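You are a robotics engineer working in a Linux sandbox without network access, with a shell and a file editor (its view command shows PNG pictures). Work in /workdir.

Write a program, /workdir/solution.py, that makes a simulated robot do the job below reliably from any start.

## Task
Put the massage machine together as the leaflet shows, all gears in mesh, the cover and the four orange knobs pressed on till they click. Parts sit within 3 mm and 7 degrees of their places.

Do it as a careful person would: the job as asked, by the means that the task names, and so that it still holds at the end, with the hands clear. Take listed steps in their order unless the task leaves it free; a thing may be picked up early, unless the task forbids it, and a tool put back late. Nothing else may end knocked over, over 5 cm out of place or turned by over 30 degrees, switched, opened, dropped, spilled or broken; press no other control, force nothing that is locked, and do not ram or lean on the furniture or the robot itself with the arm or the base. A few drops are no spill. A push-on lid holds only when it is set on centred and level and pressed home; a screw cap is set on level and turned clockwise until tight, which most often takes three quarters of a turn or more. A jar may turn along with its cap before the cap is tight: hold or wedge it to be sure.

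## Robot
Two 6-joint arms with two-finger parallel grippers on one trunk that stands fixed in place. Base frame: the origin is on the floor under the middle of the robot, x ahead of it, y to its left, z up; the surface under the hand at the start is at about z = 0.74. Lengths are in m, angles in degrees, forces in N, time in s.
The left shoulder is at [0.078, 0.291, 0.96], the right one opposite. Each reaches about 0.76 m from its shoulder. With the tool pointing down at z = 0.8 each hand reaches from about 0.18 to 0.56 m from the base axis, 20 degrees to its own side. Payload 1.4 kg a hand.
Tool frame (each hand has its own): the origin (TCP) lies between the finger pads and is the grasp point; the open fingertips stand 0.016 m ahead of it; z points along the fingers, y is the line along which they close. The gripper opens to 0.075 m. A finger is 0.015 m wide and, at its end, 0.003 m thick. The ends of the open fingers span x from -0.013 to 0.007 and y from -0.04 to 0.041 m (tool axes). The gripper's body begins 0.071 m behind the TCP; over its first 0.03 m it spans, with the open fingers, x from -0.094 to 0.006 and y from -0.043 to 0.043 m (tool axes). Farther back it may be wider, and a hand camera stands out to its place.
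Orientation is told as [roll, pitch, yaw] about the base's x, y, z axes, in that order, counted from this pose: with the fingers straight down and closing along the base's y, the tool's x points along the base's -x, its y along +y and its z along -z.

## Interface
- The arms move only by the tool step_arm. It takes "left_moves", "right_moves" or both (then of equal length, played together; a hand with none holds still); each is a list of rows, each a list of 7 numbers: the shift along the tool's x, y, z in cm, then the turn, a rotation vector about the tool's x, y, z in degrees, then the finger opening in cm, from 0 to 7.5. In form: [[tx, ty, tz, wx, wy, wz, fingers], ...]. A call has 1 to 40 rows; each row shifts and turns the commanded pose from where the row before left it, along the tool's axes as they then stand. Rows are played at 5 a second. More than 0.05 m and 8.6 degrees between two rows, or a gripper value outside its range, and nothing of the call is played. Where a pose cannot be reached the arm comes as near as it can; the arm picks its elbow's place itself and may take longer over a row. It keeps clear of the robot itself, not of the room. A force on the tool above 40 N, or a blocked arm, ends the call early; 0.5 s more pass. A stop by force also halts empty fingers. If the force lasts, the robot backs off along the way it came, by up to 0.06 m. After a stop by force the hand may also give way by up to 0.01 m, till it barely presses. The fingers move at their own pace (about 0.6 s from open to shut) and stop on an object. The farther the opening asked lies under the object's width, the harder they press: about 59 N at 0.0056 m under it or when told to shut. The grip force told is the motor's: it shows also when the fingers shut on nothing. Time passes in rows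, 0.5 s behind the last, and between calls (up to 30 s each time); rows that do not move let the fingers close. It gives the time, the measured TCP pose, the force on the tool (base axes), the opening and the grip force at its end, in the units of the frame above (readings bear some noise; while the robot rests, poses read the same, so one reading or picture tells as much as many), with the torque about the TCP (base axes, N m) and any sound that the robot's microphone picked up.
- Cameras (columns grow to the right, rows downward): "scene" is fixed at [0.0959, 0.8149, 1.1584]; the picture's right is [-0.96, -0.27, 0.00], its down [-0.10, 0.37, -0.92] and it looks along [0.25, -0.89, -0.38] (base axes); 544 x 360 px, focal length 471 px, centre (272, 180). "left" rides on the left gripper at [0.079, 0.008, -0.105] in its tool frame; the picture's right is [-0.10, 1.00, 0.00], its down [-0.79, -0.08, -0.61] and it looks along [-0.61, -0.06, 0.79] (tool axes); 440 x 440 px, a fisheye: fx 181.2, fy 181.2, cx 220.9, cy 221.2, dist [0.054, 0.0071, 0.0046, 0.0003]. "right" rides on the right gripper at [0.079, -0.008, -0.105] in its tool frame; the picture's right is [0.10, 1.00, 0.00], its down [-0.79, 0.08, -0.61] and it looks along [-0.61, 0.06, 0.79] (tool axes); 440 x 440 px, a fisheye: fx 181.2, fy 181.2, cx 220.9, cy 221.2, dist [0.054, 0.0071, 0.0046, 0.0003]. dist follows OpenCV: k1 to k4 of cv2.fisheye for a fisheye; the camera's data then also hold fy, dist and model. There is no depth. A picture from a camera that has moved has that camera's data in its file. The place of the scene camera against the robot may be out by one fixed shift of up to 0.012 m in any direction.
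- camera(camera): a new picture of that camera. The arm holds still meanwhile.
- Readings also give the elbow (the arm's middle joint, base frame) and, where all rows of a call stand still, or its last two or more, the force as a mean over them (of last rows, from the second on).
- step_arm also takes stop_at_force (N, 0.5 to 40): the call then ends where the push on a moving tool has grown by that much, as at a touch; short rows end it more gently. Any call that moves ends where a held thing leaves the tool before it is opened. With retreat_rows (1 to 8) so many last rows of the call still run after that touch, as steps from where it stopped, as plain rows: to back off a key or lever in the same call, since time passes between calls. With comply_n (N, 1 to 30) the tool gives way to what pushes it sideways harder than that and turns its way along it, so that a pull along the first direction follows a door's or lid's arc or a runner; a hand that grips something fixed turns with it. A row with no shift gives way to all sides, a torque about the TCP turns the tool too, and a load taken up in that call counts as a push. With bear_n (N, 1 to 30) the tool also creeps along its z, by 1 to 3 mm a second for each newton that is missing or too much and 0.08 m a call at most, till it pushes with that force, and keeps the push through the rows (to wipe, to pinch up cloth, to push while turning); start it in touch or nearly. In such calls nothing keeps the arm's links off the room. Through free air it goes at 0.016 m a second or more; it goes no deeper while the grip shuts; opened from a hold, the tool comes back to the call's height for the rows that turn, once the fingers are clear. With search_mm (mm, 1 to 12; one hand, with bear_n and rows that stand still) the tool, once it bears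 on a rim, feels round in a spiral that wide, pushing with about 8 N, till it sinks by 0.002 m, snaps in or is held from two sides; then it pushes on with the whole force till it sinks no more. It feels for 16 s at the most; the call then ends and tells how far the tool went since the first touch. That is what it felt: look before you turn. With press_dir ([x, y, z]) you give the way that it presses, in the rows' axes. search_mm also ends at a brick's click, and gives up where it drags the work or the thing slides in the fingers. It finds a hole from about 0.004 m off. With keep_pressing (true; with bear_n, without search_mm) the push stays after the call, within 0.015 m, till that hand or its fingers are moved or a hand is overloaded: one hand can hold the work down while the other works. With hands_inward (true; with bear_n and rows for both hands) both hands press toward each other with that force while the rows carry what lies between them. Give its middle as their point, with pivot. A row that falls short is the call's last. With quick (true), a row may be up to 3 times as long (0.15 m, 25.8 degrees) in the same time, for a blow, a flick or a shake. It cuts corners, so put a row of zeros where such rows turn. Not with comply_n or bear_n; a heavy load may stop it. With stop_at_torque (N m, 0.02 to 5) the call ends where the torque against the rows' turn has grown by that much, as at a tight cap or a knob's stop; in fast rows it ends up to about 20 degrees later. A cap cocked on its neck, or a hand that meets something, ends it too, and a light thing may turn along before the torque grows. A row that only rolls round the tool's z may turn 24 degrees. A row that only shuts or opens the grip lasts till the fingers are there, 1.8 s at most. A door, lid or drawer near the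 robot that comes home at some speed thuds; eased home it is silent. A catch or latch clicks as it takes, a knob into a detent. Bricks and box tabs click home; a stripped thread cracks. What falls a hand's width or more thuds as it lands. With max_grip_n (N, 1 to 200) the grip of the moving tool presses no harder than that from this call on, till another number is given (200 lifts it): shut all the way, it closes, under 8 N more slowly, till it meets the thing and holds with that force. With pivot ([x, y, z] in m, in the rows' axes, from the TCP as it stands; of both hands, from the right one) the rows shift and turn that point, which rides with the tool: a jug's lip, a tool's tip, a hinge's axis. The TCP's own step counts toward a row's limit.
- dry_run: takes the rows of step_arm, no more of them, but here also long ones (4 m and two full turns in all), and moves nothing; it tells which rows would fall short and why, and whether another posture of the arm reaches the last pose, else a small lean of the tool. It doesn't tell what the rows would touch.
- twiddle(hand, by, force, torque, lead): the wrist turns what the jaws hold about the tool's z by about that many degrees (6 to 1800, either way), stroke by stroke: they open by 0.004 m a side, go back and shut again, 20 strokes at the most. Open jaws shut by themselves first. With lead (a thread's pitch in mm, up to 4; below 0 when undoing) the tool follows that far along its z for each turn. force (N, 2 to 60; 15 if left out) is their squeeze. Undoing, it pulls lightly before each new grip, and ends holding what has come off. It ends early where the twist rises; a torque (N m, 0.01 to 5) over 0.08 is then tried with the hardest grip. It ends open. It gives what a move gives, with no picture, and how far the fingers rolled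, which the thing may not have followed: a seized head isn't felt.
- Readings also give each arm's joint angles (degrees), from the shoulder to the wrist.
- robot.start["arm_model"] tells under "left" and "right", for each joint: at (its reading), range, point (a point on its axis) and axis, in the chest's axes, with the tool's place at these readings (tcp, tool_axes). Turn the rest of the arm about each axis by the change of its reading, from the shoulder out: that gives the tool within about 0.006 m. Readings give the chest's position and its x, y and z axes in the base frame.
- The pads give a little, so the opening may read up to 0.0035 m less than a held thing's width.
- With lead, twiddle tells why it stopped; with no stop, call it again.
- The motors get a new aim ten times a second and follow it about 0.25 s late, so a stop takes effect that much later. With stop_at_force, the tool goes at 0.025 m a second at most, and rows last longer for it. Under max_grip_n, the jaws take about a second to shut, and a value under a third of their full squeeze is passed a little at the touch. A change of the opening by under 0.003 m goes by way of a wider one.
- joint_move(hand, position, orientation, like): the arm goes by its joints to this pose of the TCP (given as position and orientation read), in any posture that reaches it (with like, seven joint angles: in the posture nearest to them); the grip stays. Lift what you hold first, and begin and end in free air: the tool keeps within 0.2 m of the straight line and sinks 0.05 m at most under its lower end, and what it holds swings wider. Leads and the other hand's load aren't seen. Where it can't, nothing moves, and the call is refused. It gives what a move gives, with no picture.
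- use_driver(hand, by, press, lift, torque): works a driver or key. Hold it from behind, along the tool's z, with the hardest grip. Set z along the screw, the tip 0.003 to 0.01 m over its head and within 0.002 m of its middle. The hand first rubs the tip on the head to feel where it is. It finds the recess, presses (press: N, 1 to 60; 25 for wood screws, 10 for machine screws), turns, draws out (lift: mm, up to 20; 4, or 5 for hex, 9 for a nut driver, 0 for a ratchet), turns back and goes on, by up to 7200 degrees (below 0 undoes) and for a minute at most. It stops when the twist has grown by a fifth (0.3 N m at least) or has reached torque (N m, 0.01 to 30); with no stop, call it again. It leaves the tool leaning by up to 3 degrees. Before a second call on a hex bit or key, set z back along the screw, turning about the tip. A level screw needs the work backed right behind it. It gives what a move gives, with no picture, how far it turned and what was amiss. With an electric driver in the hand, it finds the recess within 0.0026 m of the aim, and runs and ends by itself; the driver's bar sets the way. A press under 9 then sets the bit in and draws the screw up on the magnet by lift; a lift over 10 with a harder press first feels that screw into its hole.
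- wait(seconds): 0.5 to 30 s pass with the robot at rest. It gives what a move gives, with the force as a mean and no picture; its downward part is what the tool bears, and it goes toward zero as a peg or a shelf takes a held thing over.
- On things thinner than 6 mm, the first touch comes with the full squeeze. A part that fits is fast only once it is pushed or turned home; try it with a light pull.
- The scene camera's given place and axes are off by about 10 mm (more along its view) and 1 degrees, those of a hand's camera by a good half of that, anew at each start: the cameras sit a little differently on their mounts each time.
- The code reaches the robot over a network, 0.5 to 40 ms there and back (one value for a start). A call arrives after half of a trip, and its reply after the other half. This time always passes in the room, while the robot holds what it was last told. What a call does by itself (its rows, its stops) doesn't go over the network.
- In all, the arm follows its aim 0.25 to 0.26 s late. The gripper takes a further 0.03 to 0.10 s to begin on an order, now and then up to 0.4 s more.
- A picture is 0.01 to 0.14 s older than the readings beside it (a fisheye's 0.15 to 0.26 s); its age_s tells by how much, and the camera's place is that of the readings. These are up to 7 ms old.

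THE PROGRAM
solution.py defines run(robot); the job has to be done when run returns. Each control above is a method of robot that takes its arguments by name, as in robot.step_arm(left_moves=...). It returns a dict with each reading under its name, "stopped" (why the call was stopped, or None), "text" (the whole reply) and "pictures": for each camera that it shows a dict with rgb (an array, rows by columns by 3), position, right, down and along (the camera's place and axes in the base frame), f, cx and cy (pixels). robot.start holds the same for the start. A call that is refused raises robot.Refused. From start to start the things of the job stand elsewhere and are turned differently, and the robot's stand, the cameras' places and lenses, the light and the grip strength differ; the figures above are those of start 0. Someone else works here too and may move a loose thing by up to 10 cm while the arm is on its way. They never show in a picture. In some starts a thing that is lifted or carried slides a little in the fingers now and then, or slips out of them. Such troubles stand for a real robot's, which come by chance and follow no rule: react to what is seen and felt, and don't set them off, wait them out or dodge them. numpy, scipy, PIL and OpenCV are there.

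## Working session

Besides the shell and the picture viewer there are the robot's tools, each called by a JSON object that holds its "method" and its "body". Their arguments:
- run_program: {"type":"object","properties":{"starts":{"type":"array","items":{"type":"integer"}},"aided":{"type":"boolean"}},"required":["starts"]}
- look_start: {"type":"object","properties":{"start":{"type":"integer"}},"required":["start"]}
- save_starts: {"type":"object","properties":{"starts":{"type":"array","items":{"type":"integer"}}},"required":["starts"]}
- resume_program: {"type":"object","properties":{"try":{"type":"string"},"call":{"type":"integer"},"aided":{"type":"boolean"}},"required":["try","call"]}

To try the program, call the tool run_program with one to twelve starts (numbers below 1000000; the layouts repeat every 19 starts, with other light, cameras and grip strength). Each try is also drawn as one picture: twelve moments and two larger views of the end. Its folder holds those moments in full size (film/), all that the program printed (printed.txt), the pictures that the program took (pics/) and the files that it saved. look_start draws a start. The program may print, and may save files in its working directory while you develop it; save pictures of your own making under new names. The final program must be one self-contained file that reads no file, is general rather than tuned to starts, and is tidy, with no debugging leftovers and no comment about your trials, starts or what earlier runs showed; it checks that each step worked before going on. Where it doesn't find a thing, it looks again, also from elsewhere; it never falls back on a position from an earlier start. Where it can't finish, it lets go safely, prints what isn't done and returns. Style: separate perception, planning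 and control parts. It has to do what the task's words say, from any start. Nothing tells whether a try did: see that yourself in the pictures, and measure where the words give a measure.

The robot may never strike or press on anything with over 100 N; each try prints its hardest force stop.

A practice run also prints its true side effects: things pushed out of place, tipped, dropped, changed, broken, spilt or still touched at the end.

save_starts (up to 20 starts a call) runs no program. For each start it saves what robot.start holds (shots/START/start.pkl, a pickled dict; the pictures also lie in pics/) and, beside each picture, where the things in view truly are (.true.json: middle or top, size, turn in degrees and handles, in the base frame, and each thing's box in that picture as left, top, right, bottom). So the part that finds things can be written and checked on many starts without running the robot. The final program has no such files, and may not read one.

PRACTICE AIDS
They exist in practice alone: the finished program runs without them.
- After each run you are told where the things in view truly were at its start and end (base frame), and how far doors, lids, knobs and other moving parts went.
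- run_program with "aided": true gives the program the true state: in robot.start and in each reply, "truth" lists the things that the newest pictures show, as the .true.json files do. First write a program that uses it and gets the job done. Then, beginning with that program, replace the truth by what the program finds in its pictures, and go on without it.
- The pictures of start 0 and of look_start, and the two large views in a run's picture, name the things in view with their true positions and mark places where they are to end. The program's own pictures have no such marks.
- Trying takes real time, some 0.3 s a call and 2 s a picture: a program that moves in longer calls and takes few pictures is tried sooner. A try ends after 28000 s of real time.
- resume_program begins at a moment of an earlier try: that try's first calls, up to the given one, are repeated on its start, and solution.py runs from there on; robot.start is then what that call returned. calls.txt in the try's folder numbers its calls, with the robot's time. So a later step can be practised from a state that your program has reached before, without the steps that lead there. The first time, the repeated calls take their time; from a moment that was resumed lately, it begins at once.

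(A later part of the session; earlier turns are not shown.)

{"method": "run_program", "body": {"starts": [221,229,230,231,232,233,234,235,236,237,238,239]}}

```text
start 221: the program ran to its end; ended at 510 s after 355 calls; force stops 0; side effects: none; picture: runs/054_start221/film.png
truly, at the start (base frame, m): machine housing middle [0.367, -0.024, 0.765], turned -94.0 degrees; gear motor middle [0.553, 0.021, 0.76], turned 173.0 degrees; battery pack middle [0.495, -0.13, 0.757], turned -163.0 degrees; idler gear middle [0.551, 0.106, 0.75], turned 120.0 degrees; drive gear middle [0.488, 0.291, 0.761], turned -159.0 degrees; kneading disc middle [0.383, 0.175, 0.751], turned -95.0 degrees; idler gear middle [0.491, -0.198, 0.75], turned 143.0 degrees; drive gear middle [0.644, -0.268, 0.761], turned -59.0 degrees; kneading disc middle [0.251, 0.182, 0.751], turned -92.0 degrees; massage knob middle [0.394, 0.26, 0.753], turned 55.0 degrees; massage knob middle [0.525, 0.171, 0.753], turned -96.0 degrees; massage knob middle [0.222, -0.021, 0.753], turned 101.0 degrees; massage knob middle [0.224, -0.178, 0.753], turned 31.0 degrees; machine cover middle [0.347, -0.289, 0.752], turned 92.0 degrees; machine leaflet middle [0.697, 0.015, 0.873], turned -91.0 degrees
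truly, at the end (base frame, m): machine housing middle [0.367, -0.024, 0.765], turned -94.0 degrees; kneading disc middle [0.372, 0.037, 0.809], turned -94.0 degrees; kneading disc middle [0.363, -0.084, 0.809], turned -176.0 degrees; massage knob middle [0.374, 0.065, 0.819], turned -39.0 degrees; massage knob middle [0.37, 0.008, 0.819], turned 140.0 degrees; massage knob middle [0.334, -0.086, 0.819], turned -52.0 degrees; massage knob middle [0.391, -0.082, 0.819], turned 44.0 degrees; machine cover middle [0.367, -0.024, 0.798], turned 86.0 degrees; green plug middle [0.459, -0.674, 0.748], turned 1.0 degrees; black plug middle [0.543, -0.676, 0.748], turned 1.0 degrees
Trying again, because the right hand cannot reach there.

start 229: the program ran to its end; ended at 560 s after 365 calls; force stops 0; side effects: none; picture: runs/054_start229/film.png
truly, at the start (base frame, m): machine housing middle [0.455, 0.02, 0.765], turned -90.0 degrees; gear motor middle [0.435, 0.348, 0.76], turned -136.0 degrees; battery pack middle [0.603, -0.156, 0.757], turned -115.0 degrees; idler gear middle [0.576, 0.36, 0.75], turned -84.0 degrees; drive gear middle [0.588, 0.142, 0.761], turned -94.0 degrees; kneading disc middle [0.519, 0.254, 0.751], turned -87.0 degrees; idler gear middle [0.654, -0.265, 0.75], turned -45.0 degrees; drive gear middle [0.587, -0.025, 0.761], turned -91.0 degrees; kneading disc middle [0.405, 0.221, 0.751], turned -99.0 degrees; massage knob middle [0.324, 0.098, 0.753], turned -166.0 degrees; massage knob middle [0.581, 0.073, 0.753], turned 4.0 degrees; massage knob middle [0.309, 0.042, 0.753], turned 154.0 degrees; massage knob middle [0.331, -0.05, 0.753], turned 100.0 degrees; machine cover middle [0.432, -0.221, 0.752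], turned 166.0 degrees
truly, at the end (base frame, m): machine housing middle [0.455, 0.02, 0.765], turned -90.0 degrees; kneading disc middle [0.456, -0.041, 0.809], turned -170.0 degrees; kneading disc middle [0.455, 0.08, 0.809], turned -89.0 degrees; massage knob middle [0.456, 0.052, 0.819], turned -136.0 degrees; massage knob middle [0.428, -0.046, 0.819], turned 36.0 degrees; massage knob middle [0.484, -0.036, 0.819], turned 125.0 degrees; massage knob middle [0.454, 0.109, 0.819], turned 160.0 degrees; machine cover middle [0.455, 0.02, 0.798], turned 90.0 degrees; green plug middle [0.559, -0.624, 0.748], turned 1.0 degrees

start 230: the program ran to its end; ended at 657 s after 412 calls; force stops 0; side effects: none; picture: runs/054_start230/film.png
truly, at the start (base frame, m): machine housing middle [0.464, -0.048, 0.765], turned -90.0 degrees; gear motor middle [0.588, 0.016, 0.76], turned -130.0 degrees; battery pack middle [0.586, -0.285, 0.757], turned -75.0 degrees; idler gear middle [0.473, 0.249, 0.75], turned 174.0 degrees; drive gear middle [0.604, 0.204, 0.761], turned -63.0 degrees; kneading disc middle [0.488, 0.125, 0.751], turned -90.0 degrees; idler gear middle [0.656, -0.302, 0.75], turned -56.0 degrees; drive gear middle [0.638, -0.11, 0.761], turned 67.0 degrees; kneading disc middle [0.364, 0.248, 0.751], turned 99.0 degrees; massage knob middle [0.328, 0.031, 0.753], turned -59.0 degrees; massage knob middle [0.331, -0.086, 0.753], turned -91.0 degrees; massage knob middle [0.428, -0.243, 0.753], turned -54.0 degrees; massage knob middle [0.413, 0.113, 0.753], turned -169.0 degrees; machine cover middle [0.423, -0.374, 0.752], turned 5.0 degrees
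truly, at the end (base frame, m): machine housing middle [0.464, -0.048, 0.765], turned -90.0 degrees; kneading disc middle [0.464, -0.108, 0.809], turned -169.0 degrees; kneading disc middle [0.464, 0.012, 0.809], turned 91.0 degrees; massage knob middle [0.465, -0.017, 0.819], turned 33.0 degrees; massage knob middle [0.463, 0.04, 0.819], turned 179.0 degrees; massage knob middle [0.436, -0.114, 0.819], turned -50.0 degrees; massage knob middle [0.492, -0.103, 0.819], turned 150.0 degrees; machine cover middle [0.464, -0.048, 0.798], turned 90.0 degrees

start 231: the program ran to its end; ended at 535 s after 362 calls; force stops 0; side effects: none; picture: runs/054_start231/film.png
truly, at the start (base frame, m): machine housing middle [0.312, 0.049, 0.765], turned -88.0 degrees; gear motor middle [0.435, 0.051, 0.76], turned -83.0 degrees; battery pack middle [0.544, -0.244, 0.757], turned -5.0 degrees; idler gear middle [0.474, 0.215, 0.75], turned -73.0 degrees; drive gear middle [0.463, 0.127, 0.761], turned -75.0 degrees; kneading disc middle [0.352, 0.252, 0.751], turned -90.0 degrees; idler gear middle [0.445, -0.233, 0.75], turned -77.0 degrees; drive gear middle [0.458, -0.145, 0.761], turned -114.0 degrees; kneading disc middle [0.226, 0.304, 0.751], turned -17.0 degrees; massage knob middle [0.537, 0.279, 0.753], turned -67.0 degrees; massage knob middle [0.179, 0.139, 0.753], turned 106.0 degrees; massage knob middle [0.206, 0.213, 0.753], turned 65.0 degrees; massage knob middle [0.188, -0.021, 0.753], turned 20.0 degrees; machine cover middle [0.267, -0.185, 0.752], turned 4.0 degrees; machine leaflet middle [0.642, 0.022, 0.873], turned -84.0 degrees
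truly, at the end (base frame, m): machine housing middle [0.311, 0.049, 0.765], turned -88.0 degrees; kneading disc middle [0.309, 0.109, 0.809], turned -88.0 degrees; kneading disc middle [0.314, -0.012, 0.809], turned 12.0 degrees; massage knob middle [0.309, 0.081, 0.819], turned 131.0 degrees; massage knob middle [0.308, 0.138, 0.819], turned -30.0 degrees; massage knob middle [0.342, -0.006, 0.819], turned 69.0 degrees; massage knob middle [0.286, -0.017, 0.819], turned 55.0 degrees; machine cover middle [0.311, 0.049, 0.798], turned -88.0 degrees; green plug middle [0.409, -0.624, 0.748], turned 1.0 degrees; black plug middle [0.493, -0.626, 0.748], turned 1.0 degrees; yellow plug middle [0.579, -0.624, 0.748], turned 179.0 degrees

start 232: the program ran to its end; ended at 529 s after 360 calls; force stops 0; side effects: none; picture: runs/054_start232/film.png
truly, at the start (base frame, m): machine housing middle [0.409, 0.04, 0.765], turned -89.0 degrees; gear motor middle [0.568, -0.154, 0.76], turned 102.0 degrees; battery pack middle [0.632, -0.214, 0.757], turned -175.0 degrees; idler gear middle [0.41, 0.362, 0.75], turned 154.0 degrees; drive gear middle [0.535, 0.332, 0.761], turned -59.0 degrees; kneading disc middle [0.445, 0.218, 0.751], turned -90.0 degrees; idler gear middle [0.549, -0.1, 0.75], turned -175.0 degrees; drive gear middle [0.55, 0.007, 0.761], turned 110.0 degrees; kneading disc middle [0.33, 0.215, 0.751], turned -87.0 degrees; massage knob middle [0.55, 0.146, 0.753], turned -13.0 degrees; massage knob middle [0.274, 0.11, 0.753], turned 75.0 degrees; massage knob middle [0.282, 0.036, 0.753], turned 95.0 degrees; massage knob middle [0.284, -0.049, 0.753], turned 77.0 degrees; machine cover middle [0.384, -0.227, 0.752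], turned 83.0 degrees; green plug middle [0.509, -0.624, 0.748], turned 1.0 degrees; black plug middle [0.593, -0.626, 0.748], turned 1.0 degrees
truly, at the end (base frame, m): machine housing middle [0.409, 0.04, 0.765], turned -89.0 degrees; kneading disc middle [0.408, 0.1, 0.809], turned -88.0 degrees; kneading disc middle [0.41, -0.021, 0.809], turned -174.0 degrees; massage knob middle [0.438, -0.018, 0.819], turned 65.0 degrees; massage knob middle [0.407, 0.129, 0.819], turned 74.0 degrees; massage knob middle [0.409, 0.072, 0.819], turned 142.0 degrees; massage knob middle [0.381, -0.024, 0.819], turned -132.0 degrees; machine cover middle [0.409, 0.04, 0.798], turned 91.0 degrees; green plug middle [0.509, -0.624, 0.748], turned 1.0 degrees; black plug middle [0.593, -0.626, 0.748], turned 1.0 degrees

start 233: the program ran to its end; ended at 631 s after 418 calls; force stops 0; side effects: none; picture: runs/054_start233/film.png
truly, at the start (base frame, m): machine housing middle [0.345, 0.038, 0.765], turned -89.0 degrees; gear motor middle [0.556, 0.249, 0.76], turned 15.0 degrees; battery pack middle [0.552, -0.145, 0.757], turned -63.0 degrees; idler gear middle [0.492, 0.287, 0.75], turned -76.0 degrees; drive gear middle [0.49, 0.115, 0.761], turned -37.0 degrees; kneading disc middle [0.395, 0.309, 0.751], turned 100.0 degrees; idler gear middle [0.511, -0.235, 0.75], turned -158.0 degrees; drive gear middle [0.457, -0.121, 0.761], turned 1.0 degrees; kneading disc middle [0.264, 0.22, 0.751], turned -90.0 degrees; massage knob middle [0.22, 0.142, 0.753], turned 160.0 degrees; massage knob middle [0.262, 0.302, 0.753], turned -34.0 degrees; massage knob middle [0.231, 0.079, 0.753], turned -49.0 degrees; massage knob middle [0.382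, 0.213, 0.753], turned -113.0 degrees; machine cover middle [0.35, -0.289, 0.752], turned -2.0 degrees; machine leaflet middle [0.699, 0.025, 0.873], turned -93.0 degrees
truly, at the end (base frame, m): machine housing middle [0.345, 0.038, 0.765], turned -89.0 degrees; kneading disc middle [0.345, 0.098, 0.809], turned 91.0 degrees; kneading disc middle [0.346, -0.023, 0.809], turned -173.0 degrees; massage knob middle [0.374, -0.019, 0.819], turned -94.0 degrees; massage knob middle [0.318, -0.026, 0.819], turned 130.0 degrees; massage knob middle [0.346, 0.07, 0.819], turned -78.0 degrees; massage knob middle [0.344, 0.127, 0.819], turned 157.0 degrees; machine cover middle [0.345, 0.038, 0.798], turned -89.0 degrees; green plug middle [0.459, -0.624, 0.748], turned 1.0 degrees; black plug middle [0.543, -0.626, 0.748], turned 1.0 degrees
Trying again, because a part slipped out of the right hand.

start 234: the program ran to its end; ended at 577 s after 376 calls; force stops 0; side effects: none; picture: runs/054_start234/film.png
truly, at the start (base frame, m): machine housing middle [0.461, -0.01, 0.765], turned -90.0 degrees; gear motor middle [0.584, 0.042, 0.76], turned -81.0 degrees; battery pack middle [0.647, -0.002, 0.757], turned -110.0 degrees; idler gear middle [0.548, 0.138, 0.75], turned 16.0 degrees; drive gear middle [0.631, 0.133, 0.761], turned -99.0 degrees; kneading disc middle [0.53, 0.233, 0.751], turned 8.0 degrees; idler gear middle [0.607, -0.247, 0.75], turned -40.0 degrees; drive gear middle [0.6, -0.08, 0.761], turned -90.0 degrees; kneading disc middle [0.378, 0.179, 0.751], turned -93.0 degrees; massage knob middle [0.393, 0.257, 0.753], turned -176.0 degrees; massage knob middle [0.345, 0.018, 0.753], turned -24.0 degrees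; massage knob middle [0.637, -0.186, 0.753], turned -41.0 degrees; massage knob middle [0.324, -0.108, 0.753], turned -160.0 degrees; machine cover middle [0.434, -0.29, 0.752], turned -20.0 degrees
truly, at the end (base frame, m): machine housing middle [0.461, -0.01, 0.765], turned -90.0 degrees; kneading disc middle [0.461, -0.07, 0.809], turned 9.0 degrees; kneading disc middle [0.461, 0.051, 0.809], turned 92.0 degrees; massage knob middle [0.462, 0.023, 0.819], turned 110.0 degrees; massage knob middle [0.433, -0.075, 0.819], turned -22.0 degrees; massage knob middle [0.489, -0.066, 0.819], turned -23.0 degrees; massage knob middle [0.461, 0.08, 0.819], turned -115.0 degrees; machine cover middle [0.461, -0.01, 0.798], turned -90.0 degrees; green plug middle [0.559, -0.674, 0.748], turned 1.0 degrees

start 235: the program ran to its end; ended at 719 s after 432 calls; force stops 0; side effects: none; picture: runs/054_start235/film.png
truly, at the start (base frame, m): machine housing middle [0.453, -0.203, 0.765], turned -88.0 degrees; gear motor middle [0.631, 0.106, 0.76], turned 128.0 degrees; battery pack middle [0.611, -0.067, 0.757], turned 3.0 degrees; idler gear middle [0.492, 0.171, 0.75], turned -112.0 degrees; drive gear middle [0.614, 0.015, 0.761], turned 0.0 degrees; kneading disc middle [0.488, 0.025, 0.751], turned -90.0 degrees; idler gear middle [0.595, -0.143, 0.75], turned 126.0 degrees; drive gear middle [0.719, -0.43, 0.761], turned -105.0 degrees; kneading disc middle [0.372, 0.089, 0.751], turned -68.0 degrees; massage knob middle [0.313, -0.175, 0.753], turned 87.0 degrees; massage knob middle [0.398, -0.015, 0.753], turned 37.0 degrees; massage knob middle [0.33, -0.002, 0.753], turned 56.0 degrees; massage knob middle [0.32, -0.119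, 0.753], turned -129.0 degrees; machine cover middle [0.474, -0.443, 0.752], turned 171.0 degrees
truly, at the end (base frame, m): machine housing middle [0.453, -0.203, 0.765], turned -88.0 degrees; gear motor middle [0.48, -0.187, 0.767], turned 75.0 degrees; battery pack middle [0.41, -0.204, 0.764], turned -88.0 degrees; idler gear middle [0.453, -0.218, 0.777], turned -147.0 degrees; kneading disc middle [0.455, -0.263, 0.809], turned -170.0 degrees; idler gear middle [0.452, -0.188, 0.777], turned 106.0 degrees; drive gear middle [0.45, -0.143, 0.788], turned 92.0 degrees; kneading disc middle [0.45, -0.143, 0.809], turned -88.0 degrees; massage knob middle [0.427, -0.268, 0.819], turned 11.0 degrees; massage knob middle [0.452, -0.171, 0.819], turned 130.0 degrees; massage knob middle [0.449, -0.114, 0.819], turned 134.0 degrees; massage knob middle [0.483, -0.258, 0.819], turned 82.0 degrees; machine cover middle [0.453, -0.203, 0.798], turned 92.0 degrees

start 236: the program ran to its end; ended at 614 s after 416 calls; force stops 0; side effects: none; picture: runs/054_start236/film.png
truly, at the start (base frame, m): machine housing middle [0.311, -0.06, 0.765], turned -90.0 degrees; gear motor middle [0.472, -0.017, 0.76], turned -95.0 degrees; battery pack middle [0.503, -0.251, 0.757], turned 111.0 degrees; idler gear middle [0.443, 0.209, 0.75], turned -81.0 degrees; drive gear middle [0.458, 0.115, 0.761], turned -32.0 degrees; kneading disc middle [0.338, 0.125, 0.751], turned -90.0 degrees; idler gear middle [0.506, -0.322, 0.75], turned 123.0 degrees; drive gear middle [0.466, -0.174, 0.761], turned -91.0 degrees; kneading disc middle [0.227, 0.135, 0.751], turned -102.0 degrees; massage knob middle [0.238, 0.24, 0.753], turned -2.0 degrees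; massage knob middle [0.19, -0.021, 0.753], turned 100.0 degrees; massage knob middle [0.281, -0.206, 0.753], turned -147.0 degrees; massage knob middle [0.21, -0.328, 0.753], turned 80.0 degrees; machine cover middle [0.348, -0.371, 0.752], turned 73.0 degrees; machine leaflet middle [0.639, 0.045, 0.873], turned -95.0 degrees
truly, at the end (base frame, m): machine housing middle [0.311, -0.06, 0.765], turned -90.0 degrees; kneading disc middle [0.311, 0.0, 0.809], turned -87.0 degrees; kneading disc middle [0.312, -0.121, 0.809], turned -172.0 degrees; massage knob middle [0.283, -0.125, 0.819], turned 133.0 degrees; massage knob middle [0.31, 0.028, 0.819], turned -55.0 degrees; massage knob middle [0.312, -0.029, 0.819], turned 19.0 degrees; massage knob middle [0.34, -0.117, 0.819], turned 80.0 degrees; machine cover middle [0.311, -0.06, 0.798], turned 90.0 degrees; green plug middle [0.409, -0.724, 0.748], turned 1.0 degrees; black plug middle [0.493, -0.726, 0.748], turned 1.0 degrees
Trying again, because the knob is no longer in its place.

start 237: the program ran to its end; ended at 808 s after 440 calls; force stops 0; side effects: none; picture: runs/054_start237/film.png
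truly, at the start (base frame, m): machine housing middle [0.508, -0.111, 0.765], turned -88.0 degrees; gear motor middle [0.363, 0.058, 0.76], turned 20.0 degrees; battery pack middle [0.694, -0.258, 0.757], turned 179.0 degrees; idler gear middle [0.446, 0.069, 0.75], turned 137.0 degrees; drive gear middle [0.653, 0.149, 0.761], turned -177.0 degrees; kneading disc middle [0.657, 0.01, 0.751], turned -82.0 degrees; idler gear middle [0.708, -0.386, 0.75], turned 59.0 degrees; drive gear middle [0.662, -0.116, 0.761], turned -20.0 degrees; kneading disc middle [0.418, 0.21, 0.751], turned 115.0 degrees; massage knob middle [0.368, -0.076, 0.753], turned 85.0 degrees; massage knob middle [0.573, 0.176, 0.753], turned -153.0 degrees; massage knob middle [0.377, -0.14, 0.753], turned 106.0 degrees; massage knob middle [0.381, -0.205, 0.753], turned 81.0 degrees; machine cover middle [0.511, -0.377, 0.752], turned -14.0 degrees
truly, at the end (base frame, m): machine housing middle [0.508, -0.111, 0.765], turned -88.0 degrees; kneading disc middle [0.51, -0.171, 0.809], turned -168.0 degrees; kneading disc middle [0.506, -0.051, 0.809], turned 90.0 degrees; massage knob middle [0.506, -0.079, 0.819], turned -80.0 degrees; massage knob middle [0.538, -0.165, 0.819], turned -151.0 degrees; massage knob middle [0.482, -0.176, 0.819], turned 125.0 degrees; massage knob middle [0.506, -0.022, 0.819], turned 156.0 degrees; machine cover middle [0.508, -0.111, 0.798], turned -88.0 degrees

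start 238: the program ran to its end; ended at 520 s after 356 calls; force stops 0; side effects: none; picture: runs/054_start238/film.png
truly, at the start (base frame, m): machine housing middle [0.411, -0.01, 0.765], turned -90.0 degrees; gear motor middle [0.553, 0.002, 0.76], turned -104.0 degrees; battery pack middle [0.541, -0.241, 0.757], turned -22.0 degrees; idler gear middle [0.434, 0.274, 0.75], turned 170.0 degrees; drive gear middle [0.591, 0.273, 0.761], turned 75.0 degrees; kneading disc middle [0.431, 0.179, 0.751], turned -94.0 degrees; idler gear middle [0.49, -0.171, 0.75], turned 59.0 degrees; drive gear middle [0.596, -0.086, 0.761], turned -72.0 degrees; kneading disc middle [0.312, 0.213, 0.751], turned -172.0 degrees; massage knob middle [0.593, 0.197, 0.753], turned 128.0 degrees; massage knob middle [0.296, 0.06, 0.753], turned 34.0 degrees; massage knob middle [0.292, -0.043, 0.753], turned 85.0 degrees; massage knob middle [0.281, -0.118, 0.753], turned 74.0 degrees; machine cover middle [0.347, -0.296, 0.752], turned 174.0 degrees
truly, at the end (base frame, m): machine housing middle [0.411, -0.01, 0.765], turned -90.0 degrees; kneading disc middle [0.412, 0.051, 0.809], turned -88.0 degrees; kneading disc middle [0.412, -0.071, 0.809], turned -174.0 degrees; massage knob middle [0.383, -0.074, 0.819], turned 110.0 degrees; massage knob middle [0.44, -0.068, 0.819], turned -117.0 degrees; massage knob middle [0.41, 0.079, 0.819], turned 148.0 degrees; massage knob middle [0.413, 0.022, 0.819], turned 149.0 degrees; machine cover middle [0.411, -0.01, 0.798], turned 90.0 degrees; green plug middle [0.509, -0.674, 0.748], turned 1.0 degrees
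Trying again, because the motor is not between the fingers.

start 239: the program ran to its end; ended at 615 s after 382 calls; force stops 0; side effects: none; picture: runs/054_start239/film.png
truly, at the start (base frame, m): machine housing middle [0.454, -0.046, 0.765], turned -90.0 degrees; gear motor middle [0.588, -0.023, 0.76], turned -39.0 degrees; battery pack middle [0.723, -0.332, 0.757], turned 137.0 degrees; idler gear middle [0.59, 0.192, 0.75], turned -105.0 degrees; drive gear middle [0.615, 0.108, 0.761], turned -29.0 degrees; kneading disc middle [0.479, 0.175, 0.751], turned -101.0 degrees; idler gear middle [0.619, -0.3, 0.75], turned -91.0 degrees; drive gear middle [0.635, -0.114, 0.761], turned -78.0 degrees; kneading disc middle [0.37, 0.125, 0.751], turned -90.0 degrees; massage knob middle [0.33, 0.018, 0.753], turned 69.0 degrees; massage knob middle [0.317, -0.058, 0.753], turned 122.0 degrees; massage knob middle [0.372, 0.201, 0.753], turned 88.0 degrees; massage knob middle [0.335, -0.13, 0.753], turned 145.0 degrees; machine cover middle [0.46, -0.278, 0.752], turned 9.0 degrees
truly, at the end (base frame, m): machine housing middle [0.455, -0.046, 0.765], turned -90.0 degrees; kneading disc middle [0.454, 0.015, 0.809], turned 93.0 degrees; kneading disc middle [0.455, -0.105, 0.809], turned -172.0 degrees; massage knob middle [0.456, -0.014, 0.819], turned 161.0 degrees; massage knob middle [0.453, 0.043, 0.819], turned 33.0 degrees; massage knob middle [0.427, -0.109, 0.819], turned 88.0 degrees; massage knob middle [0.483, -0.102, 0.819], turned -6.0 degrees; machine cover middle [0.455, -0.046, 0.798], turned -90.0 degrees
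Trying again, because the right hand cannot reach there.
```

View /workdir/runs/054_start221/film.png

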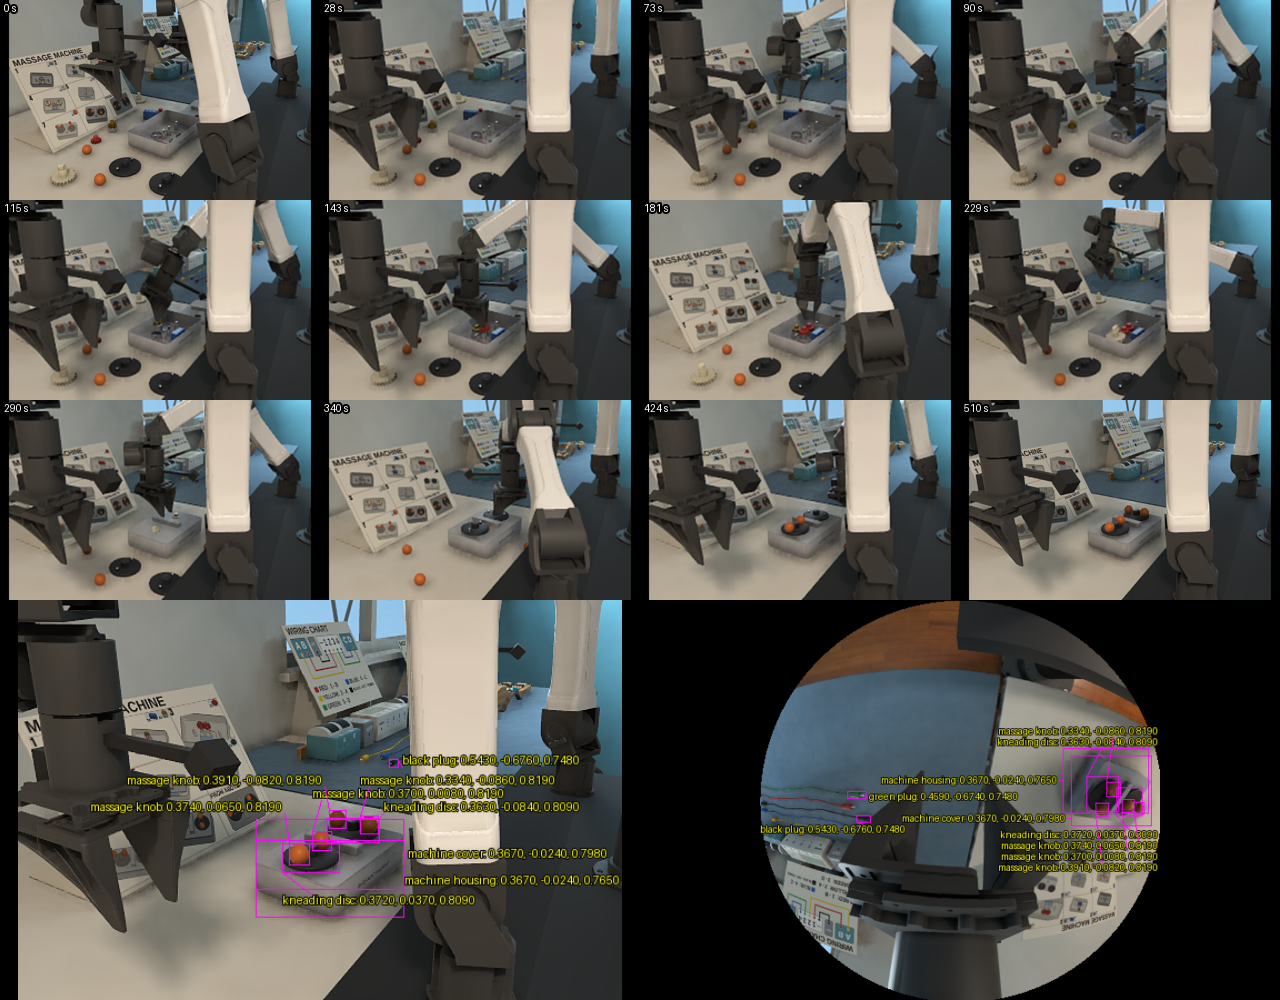

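```bash
cd /workdir; cmp solution.py solution_v11_clean.py && echo same
```

```text
same
```

{"method": "run_program", "body": {"starts": [240,241,242,243,244,245,246,247,248,249,250,251]}}

```text
start 240: the program ran to its end; ended at 609 s after 404 calls; force stops 0; side effects: none; picture: runs/055_start240/film.png
truly, at the start (base frame, m): machine housing middle [0.367, -0.024, 0.765], turned -94.0 degrees; gear motor middle [0.553, 0.021, 0.76], turned 173.0 degrees; battery pack middle [0.495, -0.13, 0.757], turned -163.0 degrees; idler gear middle [0.551, 0.106, 0.75], turned 120.0 degrees; drive gear middle [0.488, 0.291, 0.761], turned -159.0 degrees; kneading disc middle [0.383, 0.175, 0.751], turned -95.0 degrees; idler gear middle [0.491, -0.198, 0.75], turned 143.0 degrees; drive gear middle [0.644, -0.268, 0.761], turned -59.0 degrees; kneading disc middle [0.251, 0.182, 0.751], turned -92.0 degrees; massage knob middle [0.394, 0.26, 0.753], turned 55.0 degrees; massage knob middle [0.525, 0.171, 0.753], turned -96.0 degrees; massage knob middle [0.222, -0.021, 0.753], turned 101.0 degrees; massage knob middle [0.224, -0.178, 0.753], turned 31.0 degrees; machine cover middle [0.347, -0.289, 0.752], turned 92.0 degrees; machine leaflet middle [0.697, 0.015, 0.873], turned -91.0 degrees
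truly, at the end (base frame, m): machine housing middle [0.367, -0.024, 0.765], turned -94.0 degrees; kneading disc middle [0.363, -0.084, 0.809], turned 5.0 degrees; kneading disc middle [0.372, 0.037, 0.809], turned -92.0 degrees; massage knob middle [0.373, 0.065, 0.819], turned -37.0 degrees; massage knob middle [0.371, 0.009, 0.819], turned 125.0 degrees; massage knob middle [0.391, -0.081, 0.819], turned 128.0 degrees; massage knob middle [0.334, -0.086, 0.819], turned -153.0 degrees; machine cover middle [0.367, -0.024, 0.798], turned 86.0 degrees; green plug middle [0.459, -0.674, 0.748], turned 1.0 degrees; black plug middle [0.543, -0.676, 0.748], turned 1.0 degrees
Trying again, because the motor is not between the fingers.
Trying again, because the disc slipped out of the fingers.
Trying again, because the left hand was stopped: out of reach.

start 241: the program ran to its end; ended at 543 s after 373 calls; force stops 0; side effects: none; picture: runs/055_start241/film.png
truly, at the start (base frame, m): machine housing middle [0.361, -0.01, 0.765], turned -90.0 degrees; gear motor middle [0.545, 0.192, 0.76], turned 43.0 degrees; battery pack middle [0.494, -0.338, 0.757], turned -88.0 degrees; idler gear middle [0.498, -0.071, 0.75], turned 83.0 degrees; drive gear middle [0.509, 0.093, 0.761], turned -95.0 degrees; kneading disc middle [0.42, 0.329, 0.751], turned 179.0 degrees; idler gear middle [0.595, -0.289, 0.75], turned 113.0 degrees; drive gear middle [0.508, -0.163, 0.761], turned -35.0 degrees; kneading disc middle [0.257, 0.177, 0.751], turned -89.0 degrees; massage knob middle [0.339, 0.301, 0.753], turned -147.0 degrees; massage knob middle [0.382, 0.15, 0.753], turned -13.0 degrees; massage knob middle [0.226, -0.018, 0.753],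 turned -35.0 degrees; massage knob middle [0.248, -0.086, 0.753], turned 96.0 degrees; machine cover middle [0.324, -0.217, 0.752], turned -2.0 degrees; machine leaflet middle [0.697, 0.056, 0.873], turned -89.0 degrees
truly, at the end (base frame, m): machine housing middle [0.361, -0.01, 0.765], turned -90.0 degrees; kneading disc middle [0.361, 0.051, 0.809], turned 93.0 degrees; kneading disc middle [0.361, -0.07, 0.809], turned 9.0 degrees; massage knob middle [0.36, 0.079, 0.819], turned 126.0 degrees; massage knob middle [0.362, 0.022, 0.819], turned -162.0 degrees; massage knob middle [0.332, -0.075, 0.819], turned 58.0 degrees; massage knob middle [0.389, -0.066, 0.819], turned -71.0 degrees; machine cover middle [0.361, -0.01, 0.798], turned -90.0 degrees; green plug middle [0.459, -0.674, 0.748], turned 1.0 degrees; black plug middle [0.543, -0.676, 0.748], turned 1.0 degrees

start 242: the program ran to its end; ended at 470 s after 333 calls; force stops 0; side effects: none; picture: runs/055_start242/film.png
truly, at the start (base frame, m): machine housing middle [0.405, 0.078, 0.765], turned -90.0 degrees; gear motor middle [0.518, 0.092, 0.76], turned -108.0 degrees; battery pack middle [0.574, -0.128, 0.757], turned 83.0 degrees; idler gear middle [0.585, 0.072, 0.75], turned -58.0 degrees; drive gear middle [0.578, 0.201, 0.761], turned -91.0 degrees; kneading disc middle [0.484, 0.303, 0.751], turned -178.0 degrees; idler gear middle [0.629, -0.219, 0.75], turned -59.0 degrees; drive gear middle [0.564, -0.019, 0.761], turned 174.0 degrees; kneading disc middle [0.407, 0.439, 0.751], turned 173.0 degrees; massage knob middle [0.333, 0.321, 0.753], turned 57.0 degrees; massage knob middle [0.277, 0.204, 0.753], turned -166.0 degrees; massage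 knob middle [0.28, 0.113, 0.753], turned 117.0 degrees; massage knob middle [0.276, 0.028, 0.753], turned 103.0 degrees; machine cover middle [0.37, -0.147, 0.752], turned -3.0 degrees; green plug middle [0.509, -0.574, 0.748], turned 1.0 degrees; black plug middle [0.593, -0.576, 0.748], turned 1.0 degrees
truly, at the end (base frame, m): machine housing middle [0.405, 0.078, 0.765], turned -90.0 degrees; kneading disc middle [0.404, 0.017, 0.809], turned -172.0 degrees; kneading disc middle [0.406, 0.139, 0.809], turned 90.0 degrees; massage knob middle [0.406, 0.167, 0.819], turned -35.0 degrees; massage knob middle [0.406, 0.11, 0.819], turned 69.0 degrees; massage knob middle [0.376, 0.013, 0.819], turned -106.0 degrees; massage knob middle [0.432, 0.021, 0.819], turned -105.0 degrees; machine cover middle [0.405, 0.078, 0.798], turned 90.0 degrees; green plug middle [0.509, -0.574, 0.748], turned 1.0 degrees; black plug middle [0.593, -0.576, 0.748], turned 1.0 degrees

start 243: the program ran to its end; ended at 510 s after 347 calls; force stops 0; side effects: none; picture: runs/055_start243/film.png
truly, at the start (base frame, m): machine housing middle [0.461, -0.06, 0.765], turned -90.0 degrees; gear motor middle [0.591, -0.043, 0.76], turned 170.0 degrees; battery pack middle [0.58, -0.231, 0.757], turned -159.0 degrees; idler gear middle [0.519, 0.119, 0.75], turned 52.0 degrees; drive gear middle [0.636, 0.247, 0.761], turned -31.0 degrees; kneading disc middle [0.485, 0.244, 0.751], turned -52.0 degrees; idler gear middle [0.654, -0.216, 0.75], turned 161.0 degrees; drive gear middle [0.595, -0.14, 0.761], turned -89.0 degrees; kneading disc middle [0.355, 0.208, 0.751], turned 82.0 degrees; massage knob middle [0.32, 0.095, 0.753], turned -126.0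 degrees; massage knob middle [0.429, 0.099, 0.753], turned -145.0 degrees; massage knob middle [0.339, 0.0, 0.753], turned 105.0 degrees; massage knob middle [0.329, -0.091, 0.753], turned 88.0 degrees; machine cover middle [0.415, -0.318, 0.752], turned 101.0 degrees
truly, at the end (base frame, m): machine housing middle [0.461, -0.06, 0.765], turned -90.0 degrees; kneading disc middle [0.461, 0.001, 0.809], turned 89.0 degrees; kneading disc middle [0.461, -0.12, 0.809], turned 11.0 degrees; massage knob middle [0.461, 0.03, 0.819], turned 145.0 degrees; massage knob middle [0.489, -0.115, 0.819], turned 158.0 degrees; massage knob middle [0.433, -0.126, 0.819], turned 123.0 degrees; massage knob middle [0.46, -0.027, 0.819], turned 177.0 degrees; machine cover middle [0.461, -0.06, 0.798], turned 90.0 degrees

start 244: the program ran to its end; ended at 612 s after 385 calls; force stops 0; side effects: none; picture: runs/055_start244/film.png
truly, at the start (base frame, m): machine housing middle [0.411, 0.04, 0.765], turned -90.0 degrees; gear motor middle [0.536, 0.138, 0.76], turned 176.0 degrees; battery pack middle [0.541, -0.297, 0.757], turned -73.0 degrees; idler gear middle [0.494, 0.374, 0.75], turned -165.0 degrees; drive gear middle [0.56, -0.046, 0.761], turned 42.0 degrees; kneading disc middle [0.441, 0.26, 0.751], turned -94.0 degrees; idler gear middle [0.607, -0.179, 0.75], turned 37.0 degrees; drive gear middle [0.701, -0.226, 0.761], turned -135.0 degrees; kneading disc middle [0.32, 0.28, 0.751], turned 32.0 degrees; massage knob middle [0.286, 0.14, 0.753], turned 94.0 degrees; massage knob middle [0.277, 0.075, 0.753], turned -10.0 degrees; massage knob middle [0.285, 0.006, 0.753], turned 101.0 degrees; massage knob middle [0.29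, -0.046, 0.753], turned 109.0 degrees; machine cover middle [0.384, -0.173, 0.752], turned -2.0 degrees; green plug middle [0.509, -0.624, 0.748], turned 1.0 degrees; machine leaflet middle [0.74, 0.117, 0.873], turned -91.0 degrees
truly, at the end (base frame, m): machine housing middle [0.411, 0.04, 0.765], turned -90.0 degrees; kneading disc middle [0.411, -0.02, 0.809], turned 9.0 degrees; kneading disc middle [0.411, 0.1, 0.809], turned 89.0 degrees; massage knob middle [0.412, 0.129, 0.819], turned 139.0 degrees; massage knob middle [0.411, 0.072, 0.819], turned 3.0 degrees; massage knob middle [0.382, -0.025, 0.819], turned -137.0 degrees; massage knob middle [0.439, -0.016, 0.819], turned -114.0 degrees; machine cover middle [0.411, 0.04, 0.798], turned -90.0 degrees; green plug middle [0.509, -0.624, 0.748], turned 1.0 degrees

start 245: the program ran to its end; ended at 718 s after 444 calls; force stops 0; side effects: none; picture: runs/055_start245/film.png
truly, at the start (base frame, m): machine housing middle [0.468, -0.119, 0.765], turned -89.0 degrees; gear motor middle [0.614, 0.069, 0.76], turned -159.0 degrees; battery pack middle [0.638, -0.268, 0.757], turned -31.0 degrees; idler gear middle [0.55, 0.148, 0.75], turned 29.0 degrees; drive gear middle [0.62, -0.014, 0.761], turned 122.0 degrees; kneading disc middle [0.443, 0.213, 0.751], turned 3.0 degrees; idler gear middle [0.621, -0.399, 0.75], turned -90.0 degrees; drive gear middle [0.614, -0.108, 0.761], turned -90.0 degrees; kneading disc middle [0.38, 0.092, 0.751], turned 163.0 degrees; massage knob middle [0.517, 0.063, 0.753], turned -44.0 degrees; massage knob middle [0.341, -0.01, 0.753], turned -43.0 degrees; massage knob middle [0.328, -0.089, 0.753], turned 74.0 degrees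; massage knob middle [0.325, -0.144, 0.753], turned 86.0 degrees; machine cover middle [0.44, -0.336, 0.752], turned 6.0 degrees
truly, at the end (base frame, m): machine housing middle [0.468, -0.119, 0.765], turned -89.0 degrees; drive gear middle [0.47, -0.179, 0.788], turned 101.0 degrees; kneading disc middle [0.47, -0.179, 0.809], turned 11.0 degrees; kneading disc middle [0.467, -0.059, 0.809], turned -89.0 degrees; massage knob middle [0.498, -0.173, 0.819], turned -41.0 degrees; massage knob middle [0.467, -0.087, 0.819], turned -85.0 degrees; massage knob middle [0.467, -0.03, 0.819], turned 76.0 degrees; massage knob middle [0.442, -0.184, 0.819], turned 107.0 degrees; machine cover middle [0.468, -0.119, 0.798], turned -89.0 degrees
Trying again, because the battery is no longer in its place.

start 246: the program ran to its end; ended at 536 s after 369 calls; force stops 0; side effects: none; picture: runs/055_start246/film.png
truly, at the start (base frame, m): machine housing middle [0.314, -0.068, 0.765], turned 93.0 degrees; gear motor middle [0.486, -0.006, 0.76], turned -153.0 degrees; battery pack middle [0.488, -0.242, 0.757], turned -84.0 degrees; idler gear middle [0.467, 0.266, 0.75], turned -20.0 degrees; drive gear middle [0.46, 0.139, 0.761], turned 100.0 degrees; kneading disc middle [0.271, 0.134, 0.751], turned 72.0 degrees; idler gear middle [0.477, -0.311, 0.75], turned 46.0 degrees; drive gear middle [0.458, -0.114, 0.761], turned -69.0 degrees; kneading disc middle [0.221, 0.312, 0.751], turned 76.0 degrees; massage knob middle [0.378, 0.257, 0.753], turned 94.0 degrees; massage knob middle [0.174, -0.057, 0.753], turned 94.0 degrees; massage knob middle [0.183, -0.191, 0.753], turned -65.0 degrees; massage knob middle [0.369, 0.113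, 0.753], turned 171.0 degrees; machine cover middle [0.298, -0.329, 0.752], turned -5.0 degrees; machine leaflet middle [0.652, -0.034, 0.873], turned -87.0 degrees
truly, at the end (base frame, m): machine housing middle [0.314, -0.068, 0.765], turned 93.0 degrees; kneading disc middle [0.316, -0.129, 0.809], turned 92.0 degrees; kneading disc middle [0.31, -0.008, 0.809], turned 9.0 degrees; massage knob middle [0.315, -0.1, 0.819], turned 7.0 degrees; massage knob middle [0.318, -0.157, 0.819], turned -169.0 degrees; massage knob middle [0.339, -0.003, 0.819], turned -64.0 degrees; massage knob middle [0.282, -0.012, 0.819], turned 21.0 degrees; machine cover middle [0.314, -0.068, 0.798], turned -88.0 degrees; green plug middle [0.409, -0.674, 0.748], turned 1.0 degrees; black plug middle [0.493, -0.676, 0.748], turned 1.0 degrees; yellow plug middle [0.579, -0.674, 0.748], turned 179.0 degrees

start 247: the program ran to its end; ended at 543 s after 371 calls; force stops 0; side effects: none; picture: runs/055_start247/film.png
truly, at the start (base frame, m): machine housing middle [0.361, 0.04, 0.765], turned -90.0 degrees; gear motor middle [0.522, -0.121, 0.76], turned 42.0 degrees; battery pack middle [0.498, -0.191, 0.757], turned 132.0 degrees; idler gear middle [0.561, 0.234, 0.75], turned -72.0 degrees; drive gear middle [0.439, 0.347, 0.761], turned -103.0 degrees; kneading disc middle [0.424, 0.213, 0.751], turned -93.0 degrees; idler gear middle [0.688, -0.163, 0.75], turned -63.0 degrees; drive gear middle [0.517, 0.023, 0.761], turned -70.0 degrees; kneading disc middle [0.294, 0.31, 0.751], turned 76.0 degrees; massage knob middle [0.233, 0.223, 0.753], turned 96.0 degrees; massage knob middle [0.247, 0.153, 0.753], turned 87.0 degrees; massage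 knob middle [0.216, -0.078, 0.753], turned 108.0 degrees; massage knob middle [0.428, -0.14, 0.753], turned 3.0 degrees; machine cover middle [0.303, -0.236, 0.752], turned 100.0 degrees; green plug middle [0.459, -0.624, 0.748], turned 1.0 degrees; black plug middle [0.543, -0.626, 0.748], turned 1.0 degrees
truly, at the end (base frame, m): machine housing middle [0.361, 0.04, 0.765], turned -90.0 degrees; kneading disc middle [0.361, 0.1, 0.809], turned -92.0 degrees; kneading disc middle [0.361, -0.02, 0.809], turned 10.0 degrees; massage knob middle [0.362, 0.128, 0.819], turned -73.0 degrees; massage knob middle [0.332, -0.025, 0.819], turned 32.0 degrees; massage knob middle [0.389, -0.015, 0.819], turned 139.0 degrees; massage knob middle [0.36, 0.071, 0.819], turned 93.0 degrees; machine cover middle [0.361, 0.04, 0.798], turned 90.0 degrees; green plug middle [0.459, -0.624, 0.748], turned 1.0 degrees; black plug middle [0.543, -0.626, 0.748], turned 1.0 degrees

start 248: the program ran to its end; ended at 710 s after 437 calls; force stops 0; side effects: none; picture: runs/055_start248/film.png
truly, at the start (base frame, m): machine housing middle [0.455, 0.02, 0.765], turned -90.0 degrees; gear motor middle [0.435, 0.348, 0.76], turned -136.0 degrees; battery pack middle [0.603, -0.156, 0.757], turned -115.0 degrees; idler gear middle [0.576, 0.36, 0.75], turned -84.0 degrees; drive gear middle [0.588, 0.142, 0.761], turned -94.0 degrees; kneading disc middle [0.519, 0.254, 0.751], turned -87.0 degrees; idler gear middle [0.654, -0.265, 0.75], turned -45.0 degrees; drive gear middle [0.587, -0.025, 0.761], turned -91.0 degrees; kneading disc middle [0.405, 0.221, 0.751], turned -99.0 degrees; massage knob middle [0.324, 0.098, 0.753], turned -166.0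 degrees; massage knob middle [0.581, 0.073, 0.753], turned 4.0 degrees; massage knob middle [0.309, 0.042, 0.753], turned 154.0 degrees; massage knob middle [0.331, -0.05, 0.753], turned 100.0 degrees; machine cover middle [0.432, -0.221, 0.752], turned 166.0 degrees
truly, at the end (base frame, m): machine housing middle [0.462, 0.049, 0.765], turned -90.0 degrees; kneading disc middle [0.462, -0.011, 0.809], turned -176.0 degrees; kneading disc middle [0.462, 0.11, 0.809], turned -88.0 degrees; massage knob middle [0.461, 0.138, 0.819], turned -136.0 degrees; massage knob middle [0.491, -0.009, 0.819], turned -12.0 degrees; massage knob middle [0.434, -0.014, 0.819], turned 107.0 degrees; massage knob middle [0.463, 0.081, 0.819], turned 161.0 degrees; machine cover middle [0.462, 0.049, 0.798], turned 91.0 degrees; green plug middle [0.559, -0.624, 0.748], turned 1.0 degrees
Trying again, because a part slipped out of the left hand.

start 249: the program ran to its end; ended at 577 s after 371 calls; force stops 0; side effects: none; picture: runs/055_start249/film.png
truly, at the start (base frame, m): machine housing middle [0.464, -0.048, 0.765], turned -90.0 degrees; gear motor middle [0.588, 0.016, 0.76], turned -130.0 degrees; battery pack middle [0.586, -0.286, 0.757], turned -75.0 degrees; idler gear middle [0.473, 0.248, 0.75], turned 174.0 degrees; drive gear middle [0.604, 0.203, 0.761], turned -63.0 degrees; kneading disc middle [0.488, 0.125, 0.751], turned -90.0 degrees; idler gear middle [0.656, -0.302, 0.75], turned -56.0 degrees; drive gear middle [0.638, -0.111, 0.761], turned 67.0 degrees; kneading disc middle [0.364, 0.248, 0.751], turned 99.0 degrees; massage knob middle [0.328, 0.031, 0.753], turned -59.0 degrees; massage knob middle [0.331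, -0.086, 0.753], turned -91.0 degrees; massage knob middle [0.428, -0.243, 0.753], turned -54.0 degrees; massage knob middle [0.413, 0.113, 0.753], turned -169.0 degrees; machine cover middle [0.423, -0.374, 0.752], turned 5.0 degrees
truly, at the end (base frame, m): machine housing middle [0.464, -0.048, 0.765], turned -90.0 degrees; kneading disc middle [0.464, -0.109, 0.809], turned -169.0 degrees; kneading disc middle [0.464, 0.012, 0.809], turned 90.0 degrees; massage knob middle [0.464, -0.016, 0.819], turned 33.0 degrees; massage knob middle [0.492, -0.103, 0.819], turned -73.0 degrees; massage knob middle [0.436, -0.114, 0.819], turned -36.0 degrees; massage knob middle [0.463, 0.041, 0.819], turned 41.0 degrees; machine cover middle [0.464, -0.048, 0.798], turned 90.0 degrees

start 250: the program ran to its end; ended at 544 s after 367 calls; force stops 0; side effects: none; picture: runs/055_start250/film.png
truly, at the start (base frame, m): machine housing middle [0.312, 0.049, 0.765], turned -88.0 degrees; gear motor middle [0.435, 0.051, 0.76], turned -83.0 degrees; battery pack middle [0.544, -0.244, 0.757], turned -5.0 degrees; idler gear middle [0.474, 0.215, 0.75], turned -73.0 degrees; drive gear middle [0.463, 0.127, 0.761], turned -75.0 degrees; kneading disc middle [0.352, 0.252, 0.751], turned -90.0 degrees; idler gear middle [0.445, -0.233, 0.75], turned -77.0 degrees; drive gear middle [0.458, -0.145, 0.761], turned -114.0 degrees; kneading disc middle [0.226, 0.304, 0.751], turned -17.0 degrees; massage knob middle [0.537, 0.279, 0.753], turned -67.0 degrees; massage knob middle [0.179, 0.139, 0.753], turned 106.0 degrees; massage knob middle [0.206, 0.213, 0.753], turned 65.0 degrees; massage knob middle [0.188, -0.021, 0.753], turned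 20.0 degrees; machine cover middle [0.267, -0.185, 0.752], turned 4.0 degrees; machine leaflet middle [0.642, 0.022, 0.873], turned -84.0 degrees
truly, at the end (base frame, m): machine housing middle [0.312, 0.049, 0.765], turned -88.0 degrees; kneading disc middle [0.309, 0.109, 0.809], turned -87.0 degrees; kneading disc middle [0.314, -0.011, 0.809], turned 12.0 degrees; massage knob middle [0.311, 0.081, 0.819], turned 130.0 degrees; massage knob middle [0.308, 0.138, 0.819], turned -28.0 degrees; massage knob middle [0.342, -0.005, 0.819], turned 69.0 degrees; massage knob middle [0.286, -0.017, 0.819], turned 39.0 degrees; machine cover middle [0.312, 0.049, 0.798], turned -88.0 degrees; green plug middle [0.409, -0.624, 0.748], turned 1.0 degrees; black plug middle [0.493, -0.626, 0.748], turned 1.0 degrees; yellow plug middle [0.579, -0.624, 0.748], turned 179.0 degrees

start 251: the program ran to its end; ended at 535 s after 364 calls; force stops 0; side effects: none; picture: runs/055_start251/film.png
truly, at the start (base frame, m): machine housing middle [0.409, 0.04, 0.765], turned -89.0 degrees; gear motor middle [0.568, -0.154, 0.76], turned 102.0 degrees; battery pack middle [0.632, -0.214, 0.757], turned -175.0 degrees; idler gear middle [0.41, 0.362, 0.75], turned 154.0 degrees; drive gear middle [0.535, 0.332, 0.761], turned -59.0 degrees; kneading disc middle [0.445, 0.218, 0.751], turned -90.0 degrees; idler gear middle [0.549, -0.1, 0.75], turned -175.0 degrees; drive gear middle [0.55, 0.007, 0.761], turned 110.0 degrees; kneading disc middle [0.33, 0.215, 0.751], turned -87.0 degrees; massage knob middle [0.55, 0.146, 0.753], turned -13.0 degrees; massage knob middle [0.274, 0.11, 0.753], turned 75.0 degrees; massage knob middle [0.282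, 0.036, 0.753], turned 95.0 degrees; massage knob middle [0.284, -0.049, 0.753], turned 77.0 degrees; machine cover middle [0.384, -0.227, 0.752], turned 83.0 degrees
truly, at the end (base frame, m): machine housing middle [0.409, 0.04, 0.765], turned -89.0 degrees; kneading disc middle [0.409, 0.1, 0.809], turned 92.0 degrees; kneading disc middle [0.41, -0.021, 0.809], turned -174.0 degrees; massage knob middle [0.438, -0.018, 0.819], turned 78.0 degrees; massage knob middle [0.408, 0.129, 0.819], turned 78.0 degrees; massage knob middle [0.41, 0.072, 0.819], turned 158.0 degrees; massage knob middle [0.381, -0.024, 0.819], turned -133.0 degrees; machine cover middle [0.409, 0.04, 0.798], turned 91.0 degrees; green plug middle [0.509, -0.624, 0.748], turned 1.0 degrees; black plug middle [0.593, -0.626, 0.748], turned 1.0 degrees
```

```bash
cd /workdir && cmp solution.py solution_v11_clean.py && cmp solution.py runs/055_start251/solution.py && echo same && grep -h "" runs/05[45]_start*/printed.txt | sort | uniq -c
```

```text
same
      1 Trying again, because a part slipped out of the left hand.
      1 Trying again, because a part slipped out of the right hand.
      1 Trying again, because the battery is no longer in its place.
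      1 Trying again, because the disc slipped out of the fingers.
      1 Trying again, because the knob is no longer in its place.
      1 Trying again, because the left hand was stopped: out of reach.
      2 Trying again, because the motor is not between the fingers.
      2 Trying again, because the right hand cannot reach there.
```

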